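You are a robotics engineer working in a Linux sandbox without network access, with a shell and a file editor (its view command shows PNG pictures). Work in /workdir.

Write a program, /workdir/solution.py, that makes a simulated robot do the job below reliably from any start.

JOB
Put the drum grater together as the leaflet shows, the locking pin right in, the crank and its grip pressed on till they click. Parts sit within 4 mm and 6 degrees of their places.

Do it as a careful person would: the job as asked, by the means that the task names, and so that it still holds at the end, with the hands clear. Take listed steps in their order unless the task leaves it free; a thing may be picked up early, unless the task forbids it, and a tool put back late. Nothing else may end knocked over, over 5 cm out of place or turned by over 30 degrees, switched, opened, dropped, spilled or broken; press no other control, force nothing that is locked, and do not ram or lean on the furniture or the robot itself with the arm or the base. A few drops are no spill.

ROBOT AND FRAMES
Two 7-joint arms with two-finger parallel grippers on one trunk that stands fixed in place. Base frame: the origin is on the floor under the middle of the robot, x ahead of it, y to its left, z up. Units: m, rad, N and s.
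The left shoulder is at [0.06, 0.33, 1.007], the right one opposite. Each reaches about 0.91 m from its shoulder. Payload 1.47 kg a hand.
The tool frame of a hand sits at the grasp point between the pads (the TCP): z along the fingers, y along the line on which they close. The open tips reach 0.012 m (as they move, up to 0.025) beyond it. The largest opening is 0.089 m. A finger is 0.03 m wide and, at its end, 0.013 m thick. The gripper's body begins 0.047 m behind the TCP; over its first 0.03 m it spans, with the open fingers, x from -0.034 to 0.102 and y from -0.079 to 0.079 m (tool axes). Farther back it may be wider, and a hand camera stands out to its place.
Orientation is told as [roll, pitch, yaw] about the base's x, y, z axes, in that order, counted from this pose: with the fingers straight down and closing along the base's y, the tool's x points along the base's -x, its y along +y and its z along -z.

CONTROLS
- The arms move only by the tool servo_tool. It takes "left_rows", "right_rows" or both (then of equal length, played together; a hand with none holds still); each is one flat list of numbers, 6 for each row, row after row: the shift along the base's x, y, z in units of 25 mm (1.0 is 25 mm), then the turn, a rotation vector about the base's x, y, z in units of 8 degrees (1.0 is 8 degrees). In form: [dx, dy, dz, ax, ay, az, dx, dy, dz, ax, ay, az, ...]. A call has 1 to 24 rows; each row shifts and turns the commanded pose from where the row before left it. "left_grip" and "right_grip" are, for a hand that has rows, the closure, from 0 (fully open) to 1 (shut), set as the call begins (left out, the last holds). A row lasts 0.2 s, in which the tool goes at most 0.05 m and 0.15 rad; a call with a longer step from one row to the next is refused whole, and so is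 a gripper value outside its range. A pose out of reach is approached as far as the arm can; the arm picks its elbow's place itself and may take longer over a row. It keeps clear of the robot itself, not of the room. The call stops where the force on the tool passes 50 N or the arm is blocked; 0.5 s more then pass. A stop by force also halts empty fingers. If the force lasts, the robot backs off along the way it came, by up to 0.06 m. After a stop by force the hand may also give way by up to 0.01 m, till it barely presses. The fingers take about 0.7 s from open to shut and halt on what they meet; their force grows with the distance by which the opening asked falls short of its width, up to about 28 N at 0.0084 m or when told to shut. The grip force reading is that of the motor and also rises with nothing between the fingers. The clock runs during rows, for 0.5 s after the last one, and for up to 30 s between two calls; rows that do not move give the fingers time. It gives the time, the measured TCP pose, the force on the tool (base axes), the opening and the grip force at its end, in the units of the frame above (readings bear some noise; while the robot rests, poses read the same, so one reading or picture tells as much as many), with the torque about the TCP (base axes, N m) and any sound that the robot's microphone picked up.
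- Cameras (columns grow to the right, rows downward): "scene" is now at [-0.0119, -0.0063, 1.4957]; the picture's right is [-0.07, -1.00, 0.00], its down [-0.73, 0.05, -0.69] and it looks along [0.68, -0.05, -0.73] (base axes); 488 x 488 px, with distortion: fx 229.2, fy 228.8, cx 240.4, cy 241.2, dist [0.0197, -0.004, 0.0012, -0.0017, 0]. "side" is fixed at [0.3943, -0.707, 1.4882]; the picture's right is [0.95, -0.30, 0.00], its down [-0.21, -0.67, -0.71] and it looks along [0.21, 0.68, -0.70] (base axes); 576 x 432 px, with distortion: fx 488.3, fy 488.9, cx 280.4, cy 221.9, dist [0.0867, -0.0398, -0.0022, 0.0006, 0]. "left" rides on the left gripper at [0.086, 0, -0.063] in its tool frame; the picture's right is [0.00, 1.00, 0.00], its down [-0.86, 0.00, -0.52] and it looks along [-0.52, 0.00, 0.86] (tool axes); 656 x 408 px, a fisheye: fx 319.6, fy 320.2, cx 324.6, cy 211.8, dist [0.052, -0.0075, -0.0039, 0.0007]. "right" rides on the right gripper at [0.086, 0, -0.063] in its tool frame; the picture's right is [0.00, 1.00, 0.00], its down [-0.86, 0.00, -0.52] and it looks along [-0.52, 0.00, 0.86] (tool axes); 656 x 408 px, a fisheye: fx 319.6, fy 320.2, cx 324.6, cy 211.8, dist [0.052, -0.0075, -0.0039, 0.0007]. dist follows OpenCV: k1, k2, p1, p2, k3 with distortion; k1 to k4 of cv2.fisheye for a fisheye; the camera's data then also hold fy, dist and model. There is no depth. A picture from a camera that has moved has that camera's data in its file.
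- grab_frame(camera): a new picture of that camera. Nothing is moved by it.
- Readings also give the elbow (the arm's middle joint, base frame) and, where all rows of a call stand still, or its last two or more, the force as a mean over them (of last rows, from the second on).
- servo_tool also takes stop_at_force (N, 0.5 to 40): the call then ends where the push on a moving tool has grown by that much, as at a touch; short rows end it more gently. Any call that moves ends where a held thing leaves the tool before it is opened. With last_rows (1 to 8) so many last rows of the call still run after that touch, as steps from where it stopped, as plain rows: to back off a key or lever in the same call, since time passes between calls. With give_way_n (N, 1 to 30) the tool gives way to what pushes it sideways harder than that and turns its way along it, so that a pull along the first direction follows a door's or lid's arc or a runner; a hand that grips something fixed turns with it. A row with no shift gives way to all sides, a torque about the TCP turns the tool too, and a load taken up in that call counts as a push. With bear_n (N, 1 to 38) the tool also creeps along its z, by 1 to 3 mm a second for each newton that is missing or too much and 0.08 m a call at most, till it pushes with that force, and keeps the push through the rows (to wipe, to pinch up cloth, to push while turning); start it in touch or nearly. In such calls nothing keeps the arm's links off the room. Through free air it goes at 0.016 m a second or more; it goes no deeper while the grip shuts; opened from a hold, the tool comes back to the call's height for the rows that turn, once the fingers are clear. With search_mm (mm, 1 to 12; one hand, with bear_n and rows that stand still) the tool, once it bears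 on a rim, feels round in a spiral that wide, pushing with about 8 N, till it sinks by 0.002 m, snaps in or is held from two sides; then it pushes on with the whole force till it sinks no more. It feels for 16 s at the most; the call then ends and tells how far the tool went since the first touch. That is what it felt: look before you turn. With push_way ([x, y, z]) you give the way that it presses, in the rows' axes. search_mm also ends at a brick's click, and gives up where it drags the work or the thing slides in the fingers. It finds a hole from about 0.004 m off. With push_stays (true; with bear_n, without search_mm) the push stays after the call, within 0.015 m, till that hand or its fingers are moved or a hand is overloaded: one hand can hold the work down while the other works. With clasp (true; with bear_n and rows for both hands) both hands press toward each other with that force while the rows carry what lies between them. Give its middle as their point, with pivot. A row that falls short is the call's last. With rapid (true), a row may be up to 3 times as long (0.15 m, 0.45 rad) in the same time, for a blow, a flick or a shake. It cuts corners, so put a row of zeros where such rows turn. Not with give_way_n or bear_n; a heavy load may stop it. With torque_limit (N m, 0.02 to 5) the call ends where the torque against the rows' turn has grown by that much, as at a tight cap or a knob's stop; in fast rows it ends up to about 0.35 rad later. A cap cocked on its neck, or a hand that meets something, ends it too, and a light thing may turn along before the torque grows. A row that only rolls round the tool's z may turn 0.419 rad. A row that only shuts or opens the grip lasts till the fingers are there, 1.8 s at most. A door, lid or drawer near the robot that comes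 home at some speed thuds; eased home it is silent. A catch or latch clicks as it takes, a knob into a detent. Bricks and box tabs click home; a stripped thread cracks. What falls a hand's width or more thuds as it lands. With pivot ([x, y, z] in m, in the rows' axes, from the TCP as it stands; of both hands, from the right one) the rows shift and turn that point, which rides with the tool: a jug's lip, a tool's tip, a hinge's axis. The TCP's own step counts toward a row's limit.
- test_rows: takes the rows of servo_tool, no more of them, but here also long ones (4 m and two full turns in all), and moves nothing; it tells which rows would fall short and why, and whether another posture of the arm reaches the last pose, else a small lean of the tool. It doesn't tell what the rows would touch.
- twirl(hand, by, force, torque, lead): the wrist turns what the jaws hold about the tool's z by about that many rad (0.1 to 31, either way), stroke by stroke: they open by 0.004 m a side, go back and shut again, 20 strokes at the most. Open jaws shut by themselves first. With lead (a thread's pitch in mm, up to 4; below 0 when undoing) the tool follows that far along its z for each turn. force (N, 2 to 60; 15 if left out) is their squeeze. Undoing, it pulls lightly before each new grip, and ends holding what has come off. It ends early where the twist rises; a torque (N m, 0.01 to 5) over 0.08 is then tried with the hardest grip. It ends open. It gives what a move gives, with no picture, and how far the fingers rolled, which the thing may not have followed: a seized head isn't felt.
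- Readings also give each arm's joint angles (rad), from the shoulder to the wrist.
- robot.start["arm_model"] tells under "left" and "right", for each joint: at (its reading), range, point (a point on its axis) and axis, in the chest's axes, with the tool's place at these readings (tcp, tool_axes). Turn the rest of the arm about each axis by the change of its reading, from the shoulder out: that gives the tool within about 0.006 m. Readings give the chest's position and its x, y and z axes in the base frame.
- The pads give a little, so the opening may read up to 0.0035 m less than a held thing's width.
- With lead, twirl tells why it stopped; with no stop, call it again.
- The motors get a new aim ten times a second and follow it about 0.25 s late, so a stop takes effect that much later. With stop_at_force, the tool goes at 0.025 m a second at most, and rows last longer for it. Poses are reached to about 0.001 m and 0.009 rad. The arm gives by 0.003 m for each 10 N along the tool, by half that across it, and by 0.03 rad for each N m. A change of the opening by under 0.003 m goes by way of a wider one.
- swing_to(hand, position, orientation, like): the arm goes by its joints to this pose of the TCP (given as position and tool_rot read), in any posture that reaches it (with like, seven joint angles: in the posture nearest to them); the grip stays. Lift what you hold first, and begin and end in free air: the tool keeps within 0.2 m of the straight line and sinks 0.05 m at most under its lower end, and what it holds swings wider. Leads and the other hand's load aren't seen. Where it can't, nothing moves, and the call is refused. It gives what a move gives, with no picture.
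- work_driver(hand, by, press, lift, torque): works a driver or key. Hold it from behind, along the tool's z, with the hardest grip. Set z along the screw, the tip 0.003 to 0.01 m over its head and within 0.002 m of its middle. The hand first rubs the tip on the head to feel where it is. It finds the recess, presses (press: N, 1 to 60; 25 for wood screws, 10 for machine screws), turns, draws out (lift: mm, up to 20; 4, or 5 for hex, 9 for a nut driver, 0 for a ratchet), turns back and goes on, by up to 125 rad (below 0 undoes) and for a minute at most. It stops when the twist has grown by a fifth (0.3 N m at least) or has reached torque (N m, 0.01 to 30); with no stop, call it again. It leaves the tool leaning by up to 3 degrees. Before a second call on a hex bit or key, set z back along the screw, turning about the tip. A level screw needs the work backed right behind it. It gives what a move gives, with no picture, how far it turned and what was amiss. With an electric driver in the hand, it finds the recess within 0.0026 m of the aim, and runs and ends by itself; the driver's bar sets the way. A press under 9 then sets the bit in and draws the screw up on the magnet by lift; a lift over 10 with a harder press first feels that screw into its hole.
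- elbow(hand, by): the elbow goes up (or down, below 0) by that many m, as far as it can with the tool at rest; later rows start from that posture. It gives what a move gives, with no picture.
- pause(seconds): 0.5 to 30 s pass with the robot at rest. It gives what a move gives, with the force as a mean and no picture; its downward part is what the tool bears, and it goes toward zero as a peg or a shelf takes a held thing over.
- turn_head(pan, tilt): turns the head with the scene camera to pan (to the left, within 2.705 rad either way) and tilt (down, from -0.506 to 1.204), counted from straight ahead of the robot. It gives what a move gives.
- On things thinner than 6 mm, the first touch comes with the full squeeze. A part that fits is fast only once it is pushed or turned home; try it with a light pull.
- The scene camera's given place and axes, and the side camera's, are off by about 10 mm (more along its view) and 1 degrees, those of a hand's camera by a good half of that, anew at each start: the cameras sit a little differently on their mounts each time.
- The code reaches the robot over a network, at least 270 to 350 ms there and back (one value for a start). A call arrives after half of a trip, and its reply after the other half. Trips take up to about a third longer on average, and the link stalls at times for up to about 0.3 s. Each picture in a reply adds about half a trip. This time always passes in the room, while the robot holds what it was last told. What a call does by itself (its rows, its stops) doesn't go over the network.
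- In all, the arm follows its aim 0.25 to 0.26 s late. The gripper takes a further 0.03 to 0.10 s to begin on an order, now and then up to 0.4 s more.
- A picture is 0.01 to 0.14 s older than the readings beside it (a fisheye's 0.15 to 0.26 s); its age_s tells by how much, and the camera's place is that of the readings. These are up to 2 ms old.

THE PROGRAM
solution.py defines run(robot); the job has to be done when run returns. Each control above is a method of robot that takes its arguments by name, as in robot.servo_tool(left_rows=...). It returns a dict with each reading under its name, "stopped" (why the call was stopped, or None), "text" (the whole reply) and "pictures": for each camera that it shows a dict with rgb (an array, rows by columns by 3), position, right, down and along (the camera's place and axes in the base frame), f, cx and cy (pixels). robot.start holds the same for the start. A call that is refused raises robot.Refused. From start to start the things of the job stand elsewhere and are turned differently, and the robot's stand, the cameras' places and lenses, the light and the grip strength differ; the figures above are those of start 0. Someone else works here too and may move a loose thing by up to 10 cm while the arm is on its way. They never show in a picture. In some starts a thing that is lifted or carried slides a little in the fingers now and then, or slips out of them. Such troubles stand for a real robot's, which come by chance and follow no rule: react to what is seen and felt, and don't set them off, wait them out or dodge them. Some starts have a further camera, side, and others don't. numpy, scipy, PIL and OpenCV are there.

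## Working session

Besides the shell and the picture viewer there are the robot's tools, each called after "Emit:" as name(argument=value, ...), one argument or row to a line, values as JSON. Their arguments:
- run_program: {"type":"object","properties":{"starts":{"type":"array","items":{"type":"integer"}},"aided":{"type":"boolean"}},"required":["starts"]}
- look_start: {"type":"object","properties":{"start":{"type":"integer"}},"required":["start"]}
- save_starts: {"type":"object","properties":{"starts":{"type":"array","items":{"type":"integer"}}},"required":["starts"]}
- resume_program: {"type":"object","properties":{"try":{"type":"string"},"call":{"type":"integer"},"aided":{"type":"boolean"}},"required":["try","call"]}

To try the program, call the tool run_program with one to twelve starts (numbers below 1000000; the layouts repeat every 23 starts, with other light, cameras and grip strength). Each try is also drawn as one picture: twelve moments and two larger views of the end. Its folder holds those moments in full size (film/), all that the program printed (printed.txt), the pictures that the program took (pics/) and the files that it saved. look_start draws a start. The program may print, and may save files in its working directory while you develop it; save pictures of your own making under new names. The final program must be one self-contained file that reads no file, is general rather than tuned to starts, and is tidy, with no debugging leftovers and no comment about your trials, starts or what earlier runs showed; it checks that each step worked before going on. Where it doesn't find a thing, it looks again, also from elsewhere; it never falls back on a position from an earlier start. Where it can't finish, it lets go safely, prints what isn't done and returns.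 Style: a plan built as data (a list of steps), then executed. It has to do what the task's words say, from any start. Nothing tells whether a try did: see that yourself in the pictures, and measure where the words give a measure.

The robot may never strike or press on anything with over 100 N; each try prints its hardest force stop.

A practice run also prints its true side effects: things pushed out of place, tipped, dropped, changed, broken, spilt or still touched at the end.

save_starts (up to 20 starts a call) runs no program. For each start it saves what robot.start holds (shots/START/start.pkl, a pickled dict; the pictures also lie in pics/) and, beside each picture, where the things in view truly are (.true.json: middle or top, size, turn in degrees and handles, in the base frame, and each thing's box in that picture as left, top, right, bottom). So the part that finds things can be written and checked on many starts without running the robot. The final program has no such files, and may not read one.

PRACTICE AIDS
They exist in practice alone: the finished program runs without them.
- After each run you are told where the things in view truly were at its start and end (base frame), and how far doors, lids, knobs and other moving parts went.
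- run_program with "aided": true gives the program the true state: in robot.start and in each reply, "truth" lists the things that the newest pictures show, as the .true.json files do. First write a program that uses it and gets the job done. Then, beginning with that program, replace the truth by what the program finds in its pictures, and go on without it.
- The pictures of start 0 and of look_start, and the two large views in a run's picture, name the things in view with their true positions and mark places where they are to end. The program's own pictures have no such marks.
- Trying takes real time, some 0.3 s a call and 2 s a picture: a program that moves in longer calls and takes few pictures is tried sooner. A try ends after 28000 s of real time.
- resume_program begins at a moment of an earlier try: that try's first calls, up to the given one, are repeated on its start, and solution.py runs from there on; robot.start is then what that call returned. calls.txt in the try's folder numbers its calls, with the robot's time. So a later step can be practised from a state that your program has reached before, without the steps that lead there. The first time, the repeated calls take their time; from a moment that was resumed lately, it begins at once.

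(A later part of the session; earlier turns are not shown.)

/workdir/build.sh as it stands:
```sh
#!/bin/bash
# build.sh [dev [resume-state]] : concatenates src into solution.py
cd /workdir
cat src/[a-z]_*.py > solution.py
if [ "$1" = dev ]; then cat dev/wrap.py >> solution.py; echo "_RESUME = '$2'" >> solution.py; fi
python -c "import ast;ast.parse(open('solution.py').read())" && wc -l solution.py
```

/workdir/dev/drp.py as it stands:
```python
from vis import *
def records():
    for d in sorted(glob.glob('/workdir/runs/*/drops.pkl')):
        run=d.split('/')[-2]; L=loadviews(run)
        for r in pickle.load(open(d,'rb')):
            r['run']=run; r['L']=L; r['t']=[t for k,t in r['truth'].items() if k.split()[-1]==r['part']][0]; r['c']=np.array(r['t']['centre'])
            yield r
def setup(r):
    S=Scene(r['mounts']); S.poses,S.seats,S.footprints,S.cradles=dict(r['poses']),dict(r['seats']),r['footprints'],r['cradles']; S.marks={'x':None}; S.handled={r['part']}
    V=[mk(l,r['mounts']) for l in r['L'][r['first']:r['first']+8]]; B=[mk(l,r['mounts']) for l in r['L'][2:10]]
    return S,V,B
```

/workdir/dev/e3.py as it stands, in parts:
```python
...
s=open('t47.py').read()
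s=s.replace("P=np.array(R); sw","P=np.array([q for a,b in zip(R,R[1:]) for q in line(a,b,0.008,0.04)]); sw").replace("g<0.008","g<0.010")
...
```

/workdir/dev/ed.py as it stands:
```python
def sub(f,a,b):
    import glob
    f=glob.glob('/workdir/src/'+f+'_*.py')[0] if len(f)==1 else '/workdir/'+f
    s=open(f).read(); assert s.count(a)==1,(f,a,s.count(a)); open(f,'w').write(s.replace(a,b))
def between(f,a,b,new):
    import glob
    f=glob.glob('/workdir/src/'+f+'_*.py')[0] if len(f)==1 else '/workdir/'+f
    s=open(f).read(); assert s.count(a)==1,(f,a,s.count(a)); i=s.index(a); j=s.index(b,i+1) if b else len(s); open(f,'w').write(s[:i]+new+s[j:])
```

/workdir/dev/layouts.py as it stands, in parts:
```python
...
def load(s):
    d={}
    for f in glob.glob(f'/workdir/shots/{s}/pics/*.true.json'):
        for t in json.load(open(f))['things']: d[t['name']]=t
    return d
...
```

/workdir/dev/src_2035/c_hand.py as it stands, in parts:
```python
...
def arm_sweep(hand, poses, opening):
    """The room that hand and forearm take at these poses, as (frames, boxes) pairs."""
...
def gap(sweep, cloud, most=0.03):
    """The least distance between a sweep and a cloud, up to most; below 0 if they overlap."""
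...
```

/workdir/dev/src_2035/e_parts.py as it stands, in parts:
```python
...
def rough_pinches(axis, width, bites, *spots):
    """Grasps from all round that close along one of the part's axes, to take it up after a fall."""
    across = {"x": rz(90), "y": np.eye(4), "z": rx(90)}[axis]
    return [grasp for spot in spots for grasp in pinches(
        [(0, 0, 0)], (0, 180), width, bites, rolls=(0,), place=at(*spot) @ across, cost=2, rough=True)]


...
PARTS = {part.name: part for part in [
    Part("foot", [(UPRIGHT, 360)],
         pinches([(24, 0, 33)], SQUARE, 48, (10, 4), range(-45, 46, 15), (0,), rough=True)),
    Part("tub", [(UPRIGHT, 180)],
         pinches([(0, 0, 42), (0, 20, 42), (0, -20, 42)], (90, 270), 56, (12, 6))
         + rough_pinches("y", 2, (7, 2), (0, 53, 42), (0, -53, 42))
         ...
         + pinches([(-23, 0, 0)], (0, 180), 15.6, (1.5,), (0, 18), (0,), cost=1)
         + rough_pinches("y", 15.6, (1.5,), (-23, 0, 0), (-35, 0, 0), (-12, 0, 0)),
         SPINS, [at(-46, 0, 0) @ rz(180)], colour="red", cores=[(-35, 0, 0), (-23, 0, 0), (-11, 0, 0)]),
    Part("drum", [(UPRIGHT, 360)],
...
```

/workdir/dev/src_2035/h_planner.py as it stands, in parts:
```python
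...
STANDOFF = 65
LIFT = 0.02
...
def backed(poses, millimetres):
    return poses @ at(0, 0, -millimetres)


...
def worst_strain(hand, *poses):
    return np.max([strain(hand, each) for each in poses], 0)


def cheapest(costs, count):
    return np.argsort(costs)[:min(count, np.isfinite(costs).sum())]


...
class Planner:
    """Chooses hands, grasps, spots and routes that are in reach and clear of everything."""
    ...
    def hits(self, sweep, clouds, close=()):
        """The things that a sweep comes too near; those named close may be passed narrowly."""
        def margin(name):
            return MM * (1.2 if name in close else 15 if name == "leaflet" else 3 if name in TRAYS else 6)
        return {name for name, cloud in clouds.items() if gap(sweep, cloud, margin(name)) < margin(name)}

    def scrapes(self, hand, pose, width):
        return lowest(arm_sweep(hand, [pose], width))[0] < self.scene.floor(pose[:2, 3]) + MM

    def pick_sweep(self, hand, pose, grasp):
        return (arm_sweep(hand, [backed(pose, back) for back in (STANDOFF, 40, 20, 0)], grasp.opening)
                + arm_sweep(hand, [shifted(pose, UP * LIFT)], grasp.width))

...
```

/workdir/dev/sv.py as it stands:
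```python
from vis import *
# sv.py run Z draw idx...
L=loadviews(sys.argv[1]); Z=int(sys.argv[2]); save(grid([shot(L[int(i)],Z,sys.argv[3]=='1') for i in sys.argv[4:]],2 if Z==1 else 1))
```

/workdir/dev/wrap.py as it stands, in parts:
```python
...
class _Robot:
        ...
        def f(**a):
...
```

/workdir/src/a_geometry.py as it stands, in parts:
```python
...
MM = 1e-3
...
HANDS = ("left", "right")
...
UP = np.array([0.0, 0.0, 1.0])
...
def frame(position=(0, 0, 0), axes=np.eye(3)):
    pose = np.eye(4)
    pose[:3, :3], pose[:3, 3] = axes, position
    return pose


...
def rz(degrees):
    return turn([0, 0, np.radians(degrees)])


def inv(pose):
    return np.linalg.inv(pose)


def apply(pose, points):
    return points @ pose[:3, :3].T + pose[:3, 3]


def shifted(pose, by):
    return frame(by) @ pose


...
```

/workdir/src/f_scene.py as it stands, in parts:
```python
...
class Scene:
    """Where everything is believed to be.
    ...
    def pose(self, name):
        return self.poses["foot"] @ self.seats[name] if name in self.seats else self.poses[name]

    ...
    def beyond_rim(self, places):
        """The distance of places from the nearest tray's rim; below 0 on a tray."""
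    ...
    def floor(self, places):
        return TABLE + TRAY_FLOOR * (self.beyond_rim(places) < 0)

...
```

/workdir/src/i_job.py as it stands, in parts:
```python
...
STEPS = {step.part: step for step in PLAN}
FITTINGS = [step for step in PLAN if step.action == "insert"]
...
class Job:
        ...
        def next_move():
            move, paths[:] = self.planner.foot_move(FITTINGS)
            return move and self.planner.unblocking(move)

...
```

```bash
cd /workdir; dev/S 036; ls runs/036_start99/*.pkl; dev/L 036_start99 | grep -A60 "FORCED" | grep -v "^[0-9]* [0-9]*s \. " | head -40; for s in 98 100 101 102; do dev/L 036_start$s | grep "sight_part \(hopper\|pusher\)" | tail -2; done; grep -n "view#" runs/036_start99/log.txt | tail -1; cat dev/t46.py
```

```text
== 036_start100 433   918s E | The grater is put together.;
== 036_start101 610  1227s E | Setback with the housing: the part slipped in the left hand;Setback with the crank: the part slipped in the right hand;Setback with the hopper: the part slipped in the right hand;The grater is put together.;
123 262s . servo lx3 p[646.5 125.3 884.4] F[ 0.1 -0.7 -0.2] w0.0 stopped in row 3 (left hand): the held thing left the tool
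454 918s . servo rx2 p[611.4 -74.3 989.7] F[-0.3 0.1 0.8] w77.3 {'right_grip': 0.13} heard: thud
== 036_start102 394   799s E | The grater is put together.;
== 036_start98 376   808s E | The grater is put together.;
== 036_start99 407   824s E | Setback with the housing: the part slipped in the right hand;Setback with the pin: the part slipped in the left hand;Setback with the pin: no grasp takes the pin to its place;Setback with the pin: no grasp takes the pin to its place;Setback with the pin: no grasp takes the pin to its place;Setback with the pin: no grasp takes the pin to its place;Setback with the pin: no grasp takes the pin to its
114 247s . servo rx18 p[ 679.2 -315.7 962.1] F[0.1 1.8 0.9] w0.0 stopped in row 9 (right hand): the held thing left the tool
runs/036_start99/state_0_rfoot.pkl
runs/036_start99/state_102_iousing.pkl
runs/036_start99/state_114_rousing.pkl
runs/036_start99/state_152_iousing.pkl
runs/036_start99/state_192_ipin.pkl
runs/036_start99/state_221_rpin.pkl
runs/036_start99/state_260_ipin.pkl
runs/036_start99/state_260_rpin.pkl
runs/036_start99/state_26_sfoot.pkl
runs/036_start99/state_292_ipin.pkl
runs/036_start99/state_292_rpin.pkl
runs/036_start99/state_330_ipin.pkl
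runs/036_start99/state_330_rpin.pkl
runs/036_start99/state_364_ipin.pkl
runs/036_start99/state_364_rpin.pkl
runs/036_start99/state_401_ipin.pkl
runs/036_start99/state_45_itub.pkl
runs/036_start99/state_67_icolumn.pkl
runs/036_start99/views00.pkl
runs/036_start99/views01.pkl
runs/036_start99/views02.pkl
219 443s FORCED DROP pin at [463.8 -11.2 826.9]
221 446s SETBACK the part slipped in the left hand
221 446s review pin
221 446s let_go
221 446s survey 
260 492s sight_part housing -> off0.9 merit0.69 est[ 0.1 -0.6 -0.7] true[ 1. -0.3 0. ] tilt0
260 492s inspect housing 0.48 -> True
260 492s sight_part tub -> off1.0 merit0.66 est[-0.9 -0.5 0.3] true[-0. 1. 0.] tilt0
260 492s inspect tub 0.48 -> True
260 492s find_parts -> 
 pin 0.55 err[ 1.3 0.5 -0.2] yaw-0.5 up[ 0. 0. 10.] tilt90 
260 492s sight_part pin -> off8.2 merit0.16 est[-2. -7.9 -0.3] true[-26. -81. -87.5] tilt90
260 492s inspect pin 0.48 0.55 -> False
260 492s insert pin
260 492s SETBACK no grasp takes the pin to its place
260 492s review pin
260 492s let_go
260 492s survey 
292 561s sight_part housing -> off1.1 merit0.70 est[-0.7 -0.4 -0.8] true[ 1. -0.3 0. ] tilt0
292 561s inspect housing 0.48 -> True
292 561s sight_part tub -> off0.9 merit0.68 est[-0.6 -0.5 -0.4] true[-0. 1. 0.] tilt0
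292 561s inspect tub 0.48 -> True
292 561s find_parts -> 
 pin 0.72 err[ 1.7 0.6 -0.2] yaw-0.8 up[ 0. -0. 10.] tilt90 
292 561s sight_part pin -> off1.8 merit0.20 est[-0.6 1.7 0.1] true[-26. -81. -87.5] tilt90
292 561s inspect pin 0.48 0.72 -> False
292 561s insert pin
292 561s SETBACK no grasp takes the pin to its place
292 561s review pin
292 561s let_go
292 561s survey 
352 741s sight_part hopper -> off1.1 merit0.72 est[ 1. -0.1 0.4] true[ 0.2 0.5 -0. ] tilt0
352 741s sight_part pusher -> off2.4 merit0.58 est[ 1.4 -1.9 0.4] true[ 1.1 -0.6 -0. ] tilt2
410 852s sight_part hopper -> off1.6 merit0.65 est[1.5 0.5 0.3] true[ 2.1 -0.2 -0. ] tilt0
410 852s sight_part pusher -> off1.6 merit0.53 est[ 0.9 -1.3 0.3] true[ 2.1 -0.2 -0. ] tilt1
572 1133s sight_part hopper -> off0.9 merit0.69 est[ 0.8 0.3 -0. ] true[0.7 0.4 0. ] tilt0
572 1133s sight_part pusher -> off2.0 merit0.54 est[-0.3 -2. 0.1] true[ 0.3 -1.8 0. ] tilt3
370 733s sight_part hopper -> off1.1 merit0.66 est[0.8 0.7 0.2] true[1.1 0.2 0. ] tilt0
370 733s sight_part pusher -> off1.3 merit0.54 est[-0.1 -1.3 0.2] true[ 1.2 -0.8 0. ] tilt2
431:401   785s     view#85 right
from drp import *
import os
k=int(sys.argv[1]); only=list(map(int,sys.argv[2:])); R=list(records())
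def show(a,S):
    P=S.poses[a.part]@a.grasp.pose; Q=a.target@a.grasp.pose; f=lambda T:f'{np.degrees(np.arccos(-T[2,2])):.0f}'
    return f"{a.part}{'' if a.final else '*'}{'T' if a.tips else ''}{'R' if a.grasp.rough else ''} {a.hand[0]} c{a.cost:.1f} {f(P)}>{f(Q)}"
for i,r in enumerate(R):
    if (i not in only if only else i%2!=k) or r['c'][2]<0.7: continue
    S,V,B=setup(r); n=r['part']; t0=time.time(); step=STEPS[n]
    for q in R:
        if q['run']==r['run'] and q['first']<r['first']: S.poses.pop(q['part'],None)
    f=f"/workdir/dev/falls/{r['run']}_{n}.pkl"
    if not os.path.exists(f): continue
    S.poses[n]=PARTS[n].levelled(pickle.load(open(f,'rb')))
    for s in FITTINGS[:FITTINGS.index(step)]: S.seats[s.part]=s.home; S.poses.pop(s.part,None)
    PL=Planner(S); out=[]
    try:
        for _ in range(6):
            m=PL.next_move(step); out.append(show(m,S))
            if m.final: break
            if m.tips: break
            S.poses[m.part]=m.target
    except Setback as e: out.append('FAIL '+str(e))
    print(i,r['run'][-2:],n,r['t']['tilt'],' | '.join(out),'%.0fs'%(time.time()-t0),flush=True)
```

```bash
cd /workdir/dev; cat > st.py <<'E'
from vis import *
def state(f):
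    st=pickle.load(open(f,'rb')); S=Scene(st['mounts'])
    for k in 'poses seats footprints cradles handled whereabouts'.split(): setattr(S,k,st[k])
    return S,st
def show(a,S):
    P=S.poses[a.part]@a.grasp.pose; Q=a.target@a.grasp.pose; f=lambda T:f'{np.degrees(np.arccos(-T[2,2])):.0f}'
    return f"{a.part}{'' if a.final else '*'}{'T' if a.tips else ''}{'R' if a.grasp.rough else ''} {a.hand[0]} c{a.cost:.1f} {f(P)}>{f(Q)}"
E
cat > t65.py <<'E'
from st import *
S,st=state('/workdir/runs/036_start99/state_292_ipin.pkl'); PL=Planner(S); part=PARTS['pin']; pose=S.poses['pin']
print(inv(S.poses['foot'])@pose*[1,1,1,1e3])
clouds=S.clouds(skip=['pin'])
for hand in HANDS:
    picks=pose@part.tools; c=worst_strain(hand,picks,backed(picks,STANDOFF),shifted(picks,UP*LIFT))
    for g,gr in enumerate(part.grasps):
        if np.isfinite(c[g]):
            sw=PL.pick_sweep(hand,picks[g],gr); print(hand[0],g,np.round((inv(pose)@picks[g])[:3,3]*1e3),round(np.degrees(np.arccos(-picks[g][2,2]))),round(c[g],1),PL.scrapes(hand,picks[g],gr.width),{n:round(gap(sw,cl)*1e3,1) for n,cl in clouds.items() if gap(sw,cl)<.008})
E
python t65.py | head -50; python sv.py 036_start99 1 1 78 79 80 81
```

```text
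[[   0.8    0.5   -0.    -2.8]
 [  -0.5    0.8    0.   -95.6]
 [   0.    -0.     1.     7.8]
 [   0.     0.     0.  1000. ]]
l 0 [-33.   0.  21.] 18 0.7 False {'housing': np.float64(-16.5), 'foot': np.float64(-4.0), 'tub': np.float64(-12.5), 'column': np.float64(-3.7)}
l 1 [-23.   0.  22.] 0 0.5 False {'housing': np.float64(-15.7), 'foot': np.float64(-5.4), 'column': np.float64(-3.7)}
l 2 [-30.   0.  21.] 18 0.7 False {'housing': np.float64(-16.1), 'foot': np.float64(-4.5), 'tub': np.float64(-9.2), 'column': np.float64(-3.7)}
l 3 [-23.   0.  22.] 0 0.5 False {'housing': np.float64(-15.7), 'foot': np.float64(-5.4), 'column': np.float64(-3.7)}
l 4 [-16.  -0.  21.] 18 0.8 False {'housing': np.float64(-6.0), 'foot': np.float64(-5.4), 'column': np.float64(-1.6)}
l 14 [-7.  0. 16.] 45 3.4 True {'foot': np.float64(-5.4)}
l 15 [-12.   0.  19.] 30 1.5 True {'housing': np.float64(-0.6), 'foot': np.float64(-5.4), 'column': np.float64(4.3)}
l 16 [-17.   0.  21.] 15 0.7 False {'housing': np.float64(-8.6), 'foot': np.float64(-5.4), 'column': np.float64(-3.6)}
l 17 [-23.   0.  22.] 0 0.5 False {'housing': np.float64(-15.7), 'foot': np.float64(-5.4), 'column': np.float64(-3.7)}
l 18 [-29.   0.  21.] 15 0.6 False {'housing': np.float64(-16.5), 'foot': np.float64(-4.7), 'tub': np.float64(-5.8), 'column': np.float64(-3.7)}
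l 19 [-34.   0.  19.] 30 1.2 True {'housing': np.float64(-11.0), 'foot': np.float64(-4.0), 'tub': np.float64(-14.5), 'column': np.float64(-1.8)}
l 20 [-39.   0.  16.] 45 2.1 True {'housing': np.float64(-1.7), 'foot': np.float64(-4.8), 'tub': np.float64(-16.5)}
l 21 [-42.   0.  11.] 60 3.4 True {'foot': np.float64(-6.5), 'tub': np.float64(-16.5)}
l 37 [-42.   0.  11.] 60 3.4 True {'foot': np.float64(-15.4), 'left tray': np.float64(-18.9), 'tub': np.float64(-16.5)}
l 38 [-39.   0.  16.] 45 2.1 True {'housing': np.float64(-1.7), 'foot': np.float64(-9.5), 'left tray': np.float64(-13.6), 'tub': np.float64(-16.5)}
l 39 [-34.   0.  19.] 30 1.2 True {'housing': np.float64(-11.0), 'foot': np.float64(-4.0), 'left tray': np.float64(4.9), 'tub': np.float64(-14.7), 'column': np.float64(-1.8)}
l 40 [-29.   0.  21.] 15 0.6 False {'housing': np.float64(-16.5), 'foot': np.float64(-4.7), 'tub': np.float64(-10.4), 'column': np.float64(-3.7)}
l 41 [-23.   0.  22.] 0 0.5 False {'housing': np.float64(-15.7), 'foot': np.float64(-5.4), 'column': np.float64(-3.7)}
l 42 [-17.   0.  21.] 15 0.7 False {'housing': np.float64(-8.6), 'foot': np.float64(-5.4), 'column': np.float64(-3.6)}
l 43 [-12.   0.  19.] 30 1.5 True {'housing': np.float64(-0.6), 'foot': np.float64(-5.4), 'column': np.float64(4.3)}
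l 44 [-7.  0. 16.] 45 3.4 True {'foot': np.float64(-5.4)}
l 62 [-19.   0.  16.] 45 3.2 True {'housing': np.float64(3.0), 'foot': np.float64(-4.0), 'tub': np.float64(5.9)}
l 63 [-24.   0.  19.] 30 1.4 True {'housing': np.float64(-4.1), 'foot': np.float64(-4.6), 'tub': np.float64(4.0), 'column': np.float64(-0.4)}
l 64 [-29.   0.  21.] 15 0.7 False {'housing': np.float64(-12.9), 'foot': np.float64(-4.0), 'tub': np.float64(3.7), 'column': np.float64(-3.7)}
l 65 [-35.   0.  22.] 0 0.5 False {'housing': np.float64(-16.4), 'foot': np.float64(-4.1), 'tub': np.float64(-1.9), 'column': np.float64(-3.7)}
l 66 [-41.   0.  21.] 15 0.6 False {'housing': np.float64(-16.0), 'foot': np.float64(-3.7), 'tub': np.float64(-14.4), 'column': np.float64(-3.7)}
l 67 [-46.   0.  19.] 30 1.2 True {'housing': np.float64(-10.8), 'foot': np.float64(-3.2), 'tub': np.float64(-11.0), 'column': np.float64(4.4)}
l 68 [-51.   0.  16.] 45 2.1 True {'housing': np.float64(6.8), 'foot': np.float64(-3.8), 'tub': np.float64(-16.5)}
l 69 [-54.   0.  11.] 60 3.4 True {'foot': np.float64(-6.0), 'tub': np.float64(-16.5)}
l 85 [-54.   0.  11.] 60 3.4 True {'foot': np.float64(-11.0), 'left tray': np.float64(-22.8), 'tub': np.float64(-16.5)}
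l 86 [-51.   0.  16.] 45 2.1 True {'housing': np.float64(6.8), 'foot': np.float64(-3.8), 'left tray': np.float64(-18.7), 'tub': np.float64(-16.5)}
l 87 [-46.   0.  19.] 30 1.2 True {'housing': np.float64(-10.8), 'foot': np.float64(-3.2), 'left tray': np.float64(4.7), 'tub': np.float64(-11.0), 'column': np.float64(4.4)}
l 88 [-41.  -0.  21.] 15 0.6 False {'housing': np.float64(-16.0), 'foot': np.float64(-3.7), 'tub': np.float64(-14.4), 'column': np.float64(-3.7)}
l 89 [-35.   0.  22.] 0 0.5 False {'housing': np.float64(-16.4), 'foot': np.float64(-4.1), 'tub': np.float64(-1.9), 'column': np.float64(-3.7)}
l 90 [-29.   0.  21.] 15 0.7 False {'housing': np.float64(-12.9), 'foot': np.float64(-4.0), 'tub': np.float64(3.7), 'column': np.float64(-3.7)}
l 91 [-24.   0.  19.] 30 1.4 True {'housing': np.float64(-4.1), 'foot': np.float64(-4.6), 'tub': np.float64(4.0), 'column': np.float64(-0.4)}
l 92 [-19.   0.  16.] 45 3.2 True {'housing': np.float64(3.0), 'foot': np.float64(-4.0), 'tub': np.float64(5.9)}
l 110 [ 4.  0. 16.] 45 3.7 True {'foot': np.float64(-1.7)}
l 111 [-1.  0. 19.] 30 1.6 True {'housing': np.float64(4.6), 'foot': np.float64(-1.7)}
l 112 [-6.  0. 21.] 15 0.7 False {'housing': np.float64(-4.1), 'foot': np.float64(-3.0), 'column': np.float64(0.3)}
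l 113 [-12.   0.  22.] 0 0.5 False {'housing': np.float64(-15.5), 'foot': np.float64(-5.4), 'column': np.float64(-3.7)}
l 114 [-18.   0.  21.] 15 0.6 False {'housing': np.float64(-16.3), 'foot': np.float64(-5.4), 'tub': np.float64(-0.1), 'column': np.float64(-3.7)}
l 115 [-23.   0.  19.] 30 1.2 True {'housing': np.float64(-15.1), 'foot': np.float64(-5.7), 'tub': np.float64(-11.1), 'column': np.float64(-3.7)}
l 116 [-28.   0.  16.] 45 2.1 True {'housing': np.float64(-3.1), 'foot': np.float64(-4.1), 'tub': np.float64(-16.4), 'column': np.float64(3.1)}
l 117 [-31.   0.  11.] 60 3.4 True {'foot': np.float64(-6.1), 'tub': np.float64(-22.8)}
l 133 [-31.   0.  11.] 60 3.4 True {'foot': np.float64(-21.1), 'left tray': np.float64(-22.7), 'tub': np.float64(-22.8)}Exception ignored on flushing sys.stdout:
BrokenPipeError: [Errno 32] Broken pipe
```

View /workdir/pics/a.png

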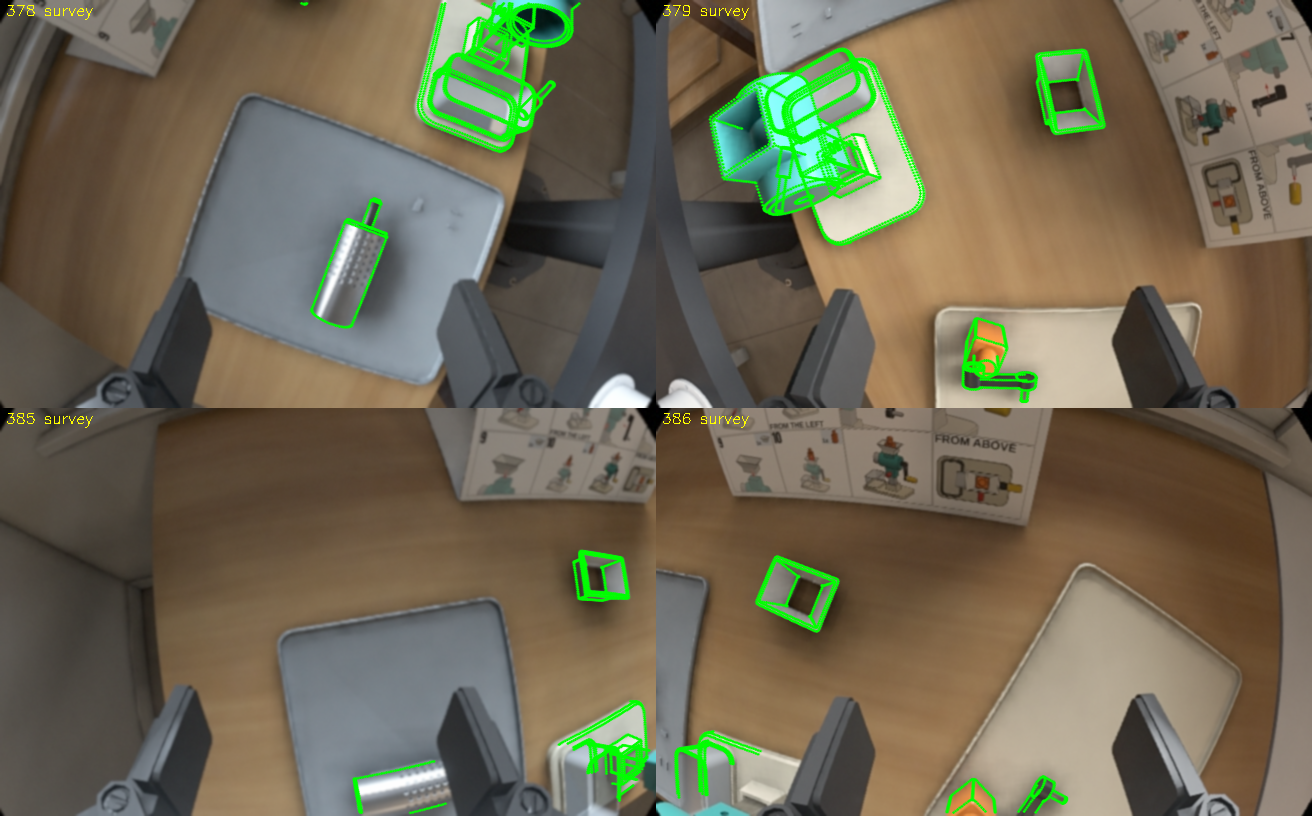

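```bash
cd /workdir; for d in runs/02[1-9]_* runs/03*; do [ -f $d/printed.txt ] || continue; s=$(grep -h "slipped" $d/printed.txt | sed -e 's/Setback with the //' -e 's/: the part slipped.*//' | tr '\n' ' '); f=$(grep -h "FORCED DROP" $d/log.txt 2>/dev/null | sed -e 's/.*DROP //' -e 's/ at.*//' | tr '\n' ' '); e=$(tail -1 $d/printed.txt | cut -c1-30); [ -n "$s$f" ] && echo "$(basename $d): slips[$s] forced[$f] -> $e"; done; ls -d runs/02[1-9]_* runs/03* | wc -l; cd dev; (python t46.py 0 > /tmp/a.txt & python t46.py 1 > /tmp/b.txt; wait); sort -n /tmp/a.txt /tmp/b.txt | cut -c1-150
```

```text
027_start51: slips[column column ] forced[] -> Not done: column, housing, pin
029_start63: slips[hopper ] forced[] -> Not done: hopper, pusher, last
030_start66: slips[tub ] forced[tub ] -> Not done: tub, column, housing
030_start67: slips[column ] forced[column ] -> Not done: column, housing, pin
030_start68: slips[housing ] forced[housing ] -> Not done: housing, pin, drum, 
030_start69: slips[pin ] forced[pin ] -> Not done: pin, drum, crank, gr
031_start71: slips[] forced[tub housing pin drum crank grip hopper pusher ] -> Not done: tub, column, housing
031_start72: slips[] forced[pin drum crank grip hopper pusher ] -> Not done: pin, drum, crank, gr
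031_start73: slips[] forced[tub column housing pin drum crank grip hopper pusher ] -> Not done: tub, column, housing
031_start74: slips[] forced[pin drum crank grip hopper pusher ] -> Not done: pin, drum, crank, gr
031_start75: slips[] forced[tub column housing pin drum crank grip pusher ] -> Not done: tub, column, housing
031_start76: slips[] forced[tub column housing drum grip hopper ] -> Not done: tub, column, housing
032_start77: slips[tub crank crank hopper ] forced[tub crank hopper ] -> The grater is put together.
032_start78: slips[column ] forced[column ] -> Not done: column, housing, pin
032_start79: slips[housing drum ] forced[housing drum ] -> Setback with the drum: the par
032_start80: slips[pin crank pusher ] forced[pin crank pusher ] -> Not done: pusher, last look
032_start81: slips[drum grip ] forced[drum grip ] -> The grater is put together.
032_start82: slips[pin hopper ] forced[pin hopper ] -> The grater is put together.
033_start84: slips[housing ] forced[] -> The grater is put together.
034_start90: slips[column ] forced[column ] -> The grater is put together.
035_start96: slips[housing ] forced[] -> The grater is put together.
036_start101: slips[housing crank hopper ] forced[crank hopper ] -> The grater is put together.
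036_start99: slips[housing pin ] forced[pin ] -> Not done: pin, drum, crank, gr
76
0 71 tub 5 tub l c1.2 5>0 0s
1 71 housing 97 housing* l c8.4 6>6 | housing*R l c13.7 38>61 | housing l c1.9 15>15 3s
2 71 pin 105 pin r c1.9 32>18 0s
3 71 drum 90 drum l c2.0 0>0 0s
4 71 crank 90 crank*R r c5.5 15>15 | crank r c2.7 15>5 1s
5 71 grip 90 hopper* r c1.8 0>0 | grip r c1.4 15>15 1s
6 71 hopper 86 hopper*TR r c4.5 25>30 7s
7 71 pusher 0 pusher r c1.3 0>0 0s
8 72 pin 90 pin l c2.0 18>18 0s
9 72 drum 90 drum l c1.2 0>0 0s
10 72 crank 11 crank*R r c10.5 19>19 | crank*R r c8.2 46>45 | crank r c1.4 15>5 25s
11 72 grip 117 grip*R r c5.2 28>0 | grip r c1.4 15>15 1s
12 72 hopper 0 hopper r c2.2 15>15 0s
13 72 pusher 90 pusher r c6.0 60>30 1s
14 73 tub 20 tub r c1.8 16>15 0s
15 73 column 0 column r c1.3 0>0 0s
16 73 housing 90 housing* r c8.3 15>15 | housing r c4.9 45>45 1s
18 73 drum 90 drum l c1.2 0>0 0s
19 73 crank 11 crank*R r c7.4 46>45 | crank r c1.7 15>5 1s
20 73 grip 90 grip r c1.3 15>15 0s
21 73 hopper 0 hopper r c7.7 60>60 5s
22 73 pusher 89 pusher*R r c9.2 28>60 | pusher r c1.1 0>0 1s
23 74 pin 83 pin l c1.3 13>18 0s
24 74 drum 90 drum l c1.0 0>0 0s
25 74 crank 128 crank*R r c5.1 12>30 | crank r c1.7 15>5 1s
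26 74 grip 90 grip r c1.6 11>15 0s
27 74 hopper 0 hopper r c1.2 0>0 0s
28 74 pusher 90 pusher*R r c7.5 0>0 | pusher*R r c7.6 30>60 | pusher r c1.1 0>0 4s
29 75 tub 5 tub l c1.1 4>0 0s
30 75 column 83 column l c5.3 38>45 1s
31 75 housing 82 housing l c4.8 37>45 0s
32 75 pin 107 pin r c2.0 34>18 0s
33 75 drum 90 drum l c1.1 0>0 0s
36 75 pusher 90 pusher*R r c7.3 0>0 | pusher r c5.3 60>30 2s
37 76 tub 77 tub*R l c8.8 47>30 | tub l c1.4 15>15 0s
38 76 column 90 column*R r c8.7 1>1 | column*R r c8.6 30>60 | column r c0.9 0>0 8s
40 76 drum 84 drum l c1.2 6>0 0s
41 76 grip 90 grip r c1.3 15>15 0s
42 76 hopper 86 hopper*TR r c8.1 4>60 14s
```

```bash
cd /workdir/dev; cat > t66.py <<'E'
from st import *
# share of random lying poses near the assembly that no grasp can pick
S,st=state('/workdir/runs/036_start99/state_292_ipin.pkl'); PL=Planner(S)
S.poses={k:v for k,v in S.poses.items() if k not in PARTS or k=='foot'}
F=S.poses['foot']=shifted(S.poses['foot'],[0.03,0,0])
def pickable(n,pose,clouds):
    part=PARTS[n]; picks=pose@part.tools; own=apply(pose,part.shape.cloud)
    c=np.min([worst_strain(h,picks,backed(picks,STANDOFF),shifted(picks,UP*LIFT)) for h in HANDS],0)+part.costs
    for g in cheapest(c,150):
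        gr=part.grasps[g]
        if PL.scrapes('left',picks[g],gr.width): continue
        sw=PL.pick_sweep('left' if pose[1,3]>F[1,3] else 'right',picks[g],gr)
        if PL.hits(sw,clouds,close=['foot',*S.seats]): continue
        if gap(sw[:2]+arm_sweep('left',[picks[g]],gr.width+(12 if gr.rough else 4)*MM),own)<MM: continue
        return True
    return False
for n in sys.argv[1:]:
    rng=np.random.default_rng(1); step=STEPS[n]; part=PARTS[n]; S.seats={s.part:s.home for s in FITTINGS[:FITTINGS.index(step)]}
    clouds=S.clouds(); tree=cKDTree(np.vstack([c for k,c in clouds.items() if k!='leaflet'])); atree=cKDTree(np.vstack([c for k,c in clouds.items() if k in PARTS])); res=[]; ways=part.rests+part.falls; t0=time.time()
    while len(res)<60:
        xy=F[:2,3]+rng.uniform(-.2,.2,2); w=rng.integers(len(ways)); pose=frame([*xy,S.floor(xy)])@rz(rng.uniform(0,360))@ways[w][0]
        pts=apply(pose,part.shape.cloud); loc=apply(inv(F),pts)
        if ((abs(loc[:,0])<.101)&(abs(loc[:,1])<.0665)).any() or tree.query(pts)[0].min()<.002: continue
        b=S.beyond_rim(pts[:,:2])
        if b.min()<.003 and b.max()>-.004: continue
        d=np.maximum(abs(loc[:,0])-.1,abs(loc[:,1])-.0655).min()
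        if d>.06: continue
        res.append((d,w,pickable(n,pose,clouds)))
    r=np.array(res,float); print(n,'ok by gap <15,<30,<60 mm:',[f'{r[(r[:,0]>=a)&(r[:,0]<b),2].sum():.0f}/{((r[:,0]>=a)&(r[:,0]<b)).sum()}' for a,b in ((0,.015),(.015,.03),(.03,.06))],'by way',[f'{r[r[:,1]==w,2].sum():.0f}/{(r[:,1]==w).sum()}' for w in range(len(ways))],f'{time.time()-t0:.0f}s',flush=True)
E
export OMP_NUM_THREADS=1 OPENBLAS_NUM_THREADS=1; (python t66.py tub housing drum grip pusher > /tmp/a.txt & python t66.py column pin crank hopper > /tmp/b.txt; wait); cat /tmp/a.txt /tmp/b.txt
```

```text
tub ok by gap <15,<30,<60 mm: ['19/19', '12/12', '29/29'] by way ['14/14', '9/9', '17/17', '20/20'] 5s
housing ok by gap <15,<30,<60 mm: ['19/19', '16/16', '25/25'] by way ['12/12', '12/12', '18/18', '18/18'] 6s
drum ok by gap <15,<30,<60 mm: ['14/14', '13/13', '33/33'] by way ['24/24', '36/36'] 4s
grip ok by gap <15,<30,<60 mm: ['14/15', '10/10', '35/35'] by way ['25/25', '34/35'] 13s
pusher ok by gap <15,<30,<60 mm: ['7/10', '16/16', '34/34'] by way ['27/27', '30/33'] 24s
column ok by gap <15,<30,<60 mm: ['8/9', '16/16', '35/35'] by way ['26/26', '33/34'] 3s
pin ok by gap <15,<30,<60 mm: ['10/15', '12/13', '30/32'] by way ['52/60'] 5s
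crank ok by gap <15,<30,<60 mm: ['15/15', '15/15', '30/30'] by way ['14/14', '13/13', '13/13', '20/20'] 5s
hopper ok by gap <15,<30,<60 mm: ['11/13', '20/20', '27/27'] by way ['13/13', '22/22', '23/25'] 10s
```

```bash
cd /workdir/dev; python - <<'E'
from ed import *
sub('e','''         + rough_pinches("y", 15.6, (1.5,), (-23, 0, 0), (-35, 0, 0), (-12, 0, 0)),
''','''         + rough_pinches("y", 15.6, (1.5,), (-23, 0, 0), (-35, 0, 0), (-12, 0, 0), (-45, 0, 0))
         + rough_pinches("y", 8, (1.5,), (16, 0, 0), (28, 0, 0), (40, 0, 0)),
''')
E
cat > t67.py <<'E'
from st import *
S,st=state(sys.argv[1]); PL=Planner(S); step=STEPS[st['step']]
for _ in range(4):
    m=PL.next_move(step); print(show(m,S),(inv(S.poses[m.part])@S.poses[m.part]@m.grasp.pose)[:3,3]*1e3,m.target[:3,3]*1e3)
    if m.final or m.tips: break
    S.poses[m.part]=m.target
E
export OMP_NUM_THREADS=1 OPENBLAS_NUM_THREADS=1; python t67.py ../runs/036_start99/state_292_ipin.pkl 2>&1 | tail -3; python t66.py pin
```

```text
pin*R l c5.6 0>0 [40.   0.  21.9] [520.  150.  751.8]
pin l c2.1 18>18 [-32.8  -0.   21. ] [525.6 -79.8 835.5]
pin ok by gap <15,<30,<60 mm: ['13/15', '13/13', '32/32'] by way ['58/60'] 6s
```

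```bash
cd /workdir; echo "{'103': ['pin'], '104': ['column', 'drum'], '105': ['tub', 'pusher'], '106': ['grip', 'pin']}" > dev/drops.txt; ./build.sh dev; rm -rf runs/02[1-8]_*/pics runs/02[1-8]_*/film
```

```text
2386 solution.py
```

Emit:
run_program(
  starts=[103,104,105,106,107],
  aided=true,
)

```text
start 103: the program ran to its end; ended at 817 s after 416 calls; force stops 0; side effects: none; picture: runs/037_start103/film.png
truly, at the start (base frame, m): grater foot middle [0.5, -0.023, 0.762], turned -81.0 degrees; catch tub middle [0.677, 0.314, 0.769], turned -35.0 degrees; grater column middle [0.463, 0.363, 0.792], turned 161.0 degrees; grater housing middle [0.628, -0.358, 0.804], turned -145.0 degrees; locking pin middle [0.486, 0.187, 0.752], turned -97.0 degrees; grater drum middle [0.572, 0.258, 0.767], turned 3.0 degrees; feed hopper middle [0.703, -0.018, 0.757], turned -150.0 degrees; food pusher middle [0.667, -0.178, 0.781], turned 128.0 degrees; grater crank middle [0.5, -0.368, 0.756], turned -1.0 degrees; crank grip middle [0.477, -0.465, 0.756], turned 89.0 degrees; drum tray middle [0.587, 0.251, 0.746], turned -97.0 degrees; crank tray middle [0.593, -0.407, 0.746], turned -91.0 degrees
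truly, at the end (base frame, m): grater foot middle [0.5, -0.023, 0.762], turned -81.0 degrees; catch tub middle [0.49, 0.035, 0.781], turned -81.0 degrees; grater column middle [0.504, -0.047, 0.804], turned 99.0 degrees; grater housing middle [0.504, -0.047, 0.88], turned -81.0 degrees; locking pin middle [0.476, 0.086, 0.748], turned -91.0 degrees; grater drum middle [0.573, 0.258, 0.768], turned -7.0 degrees; feed hopper middle [0.703, -0.018, 0.757], turned -150.0 degrees; food pusher middle [0.667, -0.178, 0.781], turned 128.0 degrees; grater crank middle [0.5, -0.368, 0.756], turned -1.0 degrees; crank grip middle [0.477, -0.465, 0.756], turned 87.0 degrees; crank tray middle [0.593, -0.407, 0.746], turned -91.0 degrees; drum tray middle [0.588, 0.25, 0.746], turned -97.0 degrees
Setback with the pin: the part slipped in the left hand
Setback with the pin: no grasp takes the pin to its place
Setback with the pin: the pin was not found
Setback with the pin: no grasp takes the pin to its place
Setback with the pin: the pin was not found
Setback with the pin: no grasp takes the pin to its place
Not done: pin, drum, crank, grip, drum right in, pin right in, hopper, pusher, crank straight down, look at the top, look at the sides

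start 104: the program ran to its end; ended at 813 s after 394 calls; force stops 0; side effects: none; picture: runs/037_start104/film.png
truly, at the start (base frame, m): grater foot middle [0.57, -0.101, 0.762], turned -99.0 degrees; catch tub middle [0.766, 0.262, 0.769], turned -9.0 degrees; grater column middle [0.546, 0.238, 0.792], turned -9.0 degrees; grater housing middle [0.732, 0.004, 0.8], turned -50.0 degrees; locking pin middle [0.589, 0.161, 0.752], turned -76.0 degrees; grater drum middle [0.644, 0.258, 0.767], turned 74.0 degrees; feed hopper middle [0.741, -0.142, 0.757], turned -68.0 degrees; food pusher middle [0.59, -0.446, 0.785], turned 97.0 degrees; grater crank middle [0.53, -0.365, 0.756], turned -1.0 degrees; crank grip middle [0.508, -0.462, 0.756], turned 87.0 degrees; drum tray middle [0.66, 0.257, 0.746], turned -76.0 degrees; crank tray middle [0.624, -0.403, 0.746], turned -91.0 degrees
truly, at the end (base frame, m): grater foot middle [0.57, -0.101, 0.762], turned -99.0 degrees; catch tub middle [0.579, -0.044, 0.781], turned -99.0 degrees; grater column middle [0.587, 0.131, 0.761], turned 114.0 degrees; grater housing middle [0.732, 0.004, 0.8], turned -50.0 degrees; locking pin middle [0.588, 0.164, 0.752], turned -69.0 degrees; grater drum middle [0.745, 0.275, 0.767], turned 109.0 degrees; feed hopper middle [0.741, -0.142, 0.757], turned -68.0 degrees; food pusher middle [0.621, -0.475, 0.785], turned 95.0 degrees; grater crank middle [0.531, -0.366, 0.756], turned -1.0 degrees; crank grip middle [0.644, -0.373, 0.756], turned -31.0 degrees; crank tray middle [0.623, -0.404, 0.746], turned -91.0 degrees; drum tray middle [0.66, 0.257, 0.746], turned -76.0 degrees
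Setback with the column: the part slipped in the left hand
Setback with the column: the drum is in the way of the column and can't be moved
Setback with the column: the column is not where it was
Setback with the column: the column is in the way of the pin and can't be moved
Setback with the column: the parts keep being in the way
Setback with the column: the drum is in the way of the column and can't be moved
Not done: column, housing, pin, drum, crank, grip, drum right in, pin right in, hopper, pusher, crank straight down, look at the top, look at the sides

start 105: the program ran to its end; ended at 1111 s after 549 calls; force stops 0; side effects: none; picture: runs/037_start105/film.png
truly, at the start (base frame, m): grater foot middle [0.591, -0.107, 0.762], turned 150.0 degrees; catch tub middle [0.747, 0.265, 0.769], turned 163.0 degrees; grater column middle [0.639, 0.298, 0.792], turned -96.0 degrees; grater housing middle [0.77, -0.146, 0.8], turned 88.0 degrees; locking pin middle [0.555, 0.108, 0.752], turned -86.0 degrees; grater drum middle [0.626, 0.193, 0.767], turned 103.0 degrees; feed hopper middle [0.72, -0.377, 0.761], turned 174.0 degrees; food pusher middle [0.661, -0.484, 0.785], turned 115.0 degrees; grater crank middle [0.564, -0.446, 0.756], turned 13.0 degrees; crank grip middle [0.566, -0.545, 0.756], turned 102.0 degrees; drum tray middle [0.642, 0.189, 0.746], turned -86.0 degrees; crank tray middle [0.664, -0.46, 0.746], turned -77.0 degrees
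truly, at the end (base frame, m): grater foot middle [0.56, -0.079, 0.762], turned -92.0 degrees; catch tub middle [0.563, -0.022, 0.781], turned 88.0 degrees; grater column middle [0.559, -0.104, 0.804], turned -92.0 degrees; grater housing middle [0.559, -0.103, 0.88], turned -93.0 degrees; locking pin middle [0.543, -0.103, 0.835], turned -93.0 degrees; grater drum middle [0.56, -0.101, 0.885], turned 177.0 degrees; feed hopper middle [0.559, -0.103, 0.944], turned -93.0 degrees; food pusher middle [0.558, -0.103, 0.949], turned 87.0 degrees; grater crank middle [0.556, -0.172, 0.854], turned -58.0 degrees; crank grip middle [0.555, -0.193, 0.823], turned -3.0 degrees; crank tray middle [0.664, -0.46, 0.746], turned -77.0 degrees; drum tray middle [0.642, 0.188, 0.746], turned -86.0 degrees; processor work bowl middle [0.1, 0.61, 0.961], turned -90.0 degrees
Setback with the tub: the part slipped in the left hand
Setback with the pusher: the part slipped in the right hand
The grater is put together.

start 106: the program ran to its end; ended at 1010 s after 500 calls; force stops 0; side effects: none; picture: runs/037_start106/film.png
truly, at the start (base frame, m): grater foot middle [0.669, -0.046, 0.762], turned -80.0 degrees; catch tub middle [0.718, 0.12, 0.765], turned 80.0 degrees; grater column middle [0.574, 0.324, 0.792], turned 101.0 degrees; grater housing middle [0.783, -0.41, 0.804], turned 62.0 degrees; locking pin middle [0.559, 0.217, 0.752], turned -89.0 degrees; grater drum middle [0.635, 0.298, 0.767], turned 59.0 degrees; feed hopper middle [0.825, -0.074, 0.757], turned 34.0 degrees; food pusher middle [0.498, -0.084, 0.781], turned 61.0 degrees; grater crank middle [0.561, -0.331, 0.756], turned 10.0 degrees; crank grip middle [0.557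, -0.43, 0.756], turned 104.0 degrees; drum tray middle [0.65, 0.293, 0.746], turned -89.0 degrees; crank tray middle [0.66, -0.351, 0.746], turned -80.0 degrees
truly, at the end (base frame, m): grater foot middle [0.588, -0.031, 0.762], turned -86.0 degrees; catch tub middle [0.585, 0.026, 0.781], turned 94.0 degrees; grater column middle [0.589, -0.056, 0.804], turned 94.0 degrees; grater housing middle [0.59, -0.055, 0.88], turned -86.0 degrees; locking pin middle [0.574, -0.057, 0.835], turned -84.0 degrees; grater drum middle [0.59, -0.053, 0.885], turned -176.0 degrees; feed hopper middle [0.59, -0.056, 0.944], turned 93.0 degrees; food pusher middle [0.589, -0.055, 0.949], turned 3.0 degrees; grater crank middle [0.594, -0.124, 0.854], turned -162.0 degrees; crank grip middle [0.595, -0.145, 0.823], turned 3.0 degrees; crank tray middle [0.66, -0.351, 0.746], turned -80.0 degrees; drum tray middle [0.649, 0.294, 0.746], turned -89.0 degrees
Setback with the pin: the part slipped in the left hand
Setback with the grip: the part slipped in the right hand
The grater is put together.

start 107: the program ran to its end; ended at 885 s after 417 calls; force stops 0; side effects: none; picture: runs/037_start107/film.png
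truly, at the start (base frame, m): grater foot middle [0.729, 0.124, 0.762], turned -38.0 degrees; catch tub middle [0.756, 0.353, 0.769], turned -177.0 degrees; grater column middle [0.537, 0.018, 0.788], turned -74.0 degrees; grater housing middle [0.795, -0.056, 0.8], turned 15.0 degrees; locking pin middle [0.587, 0.309, 0.752], turned -89.0 degrees; grater drum middle [0.663, 0.39, 0.767], turned 89.0 degrees; feed hopper middle [0.825, -0.231, 0.761], turned -54.0 degrees; food pusher middle [0.733, -0.322, 0.785], turned -177.0 degrees; grater crank middle [0.601, -0.177, 0.756], turned 0.0 degrees; crank grip middle [0.58, -0.274, 0.756], turned 90.0 degrees; crank tray middle [0.695, -0.214, 0.746], turned -90.0 degrees
truly, at the end (base frame, m): grater foot middle [0.635, 0.051, 0.762], turned -84.0 degrees; catch tub middle [0.63, 0.109, 0.781], turned 96.0 degrees; grater column middle [0.638, 0.027, 0.804], turned -84.0 degrees; grater housing middle [0.638, 0.027, 0.88], turned -83.0 degrees; locking pin middle [0.622, 0.024, 0.835], turned -83.0 degrees; grater drum middle [0.638, 0.029, 0.885], turned -173.0 degrees; feed hopper middle [0.638, 0.026, 0.944], turned 97.0 degrees; food pusher middle [0.639, 0.026, 0.949], turned -173.0 degrees; grater crank middle [0.647, -0.042, 0.854], turned 7.0 degrees; crank grip middle [0.649, -0.062, 0.823], turned -173.0 degrees; drum tray middle [0.679, 0.384, 0.746], turned -89.0 degrees; crank tray middle [0.697, -0.213, 0.746], turned -90.0 degrees
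The grater is put together.
```

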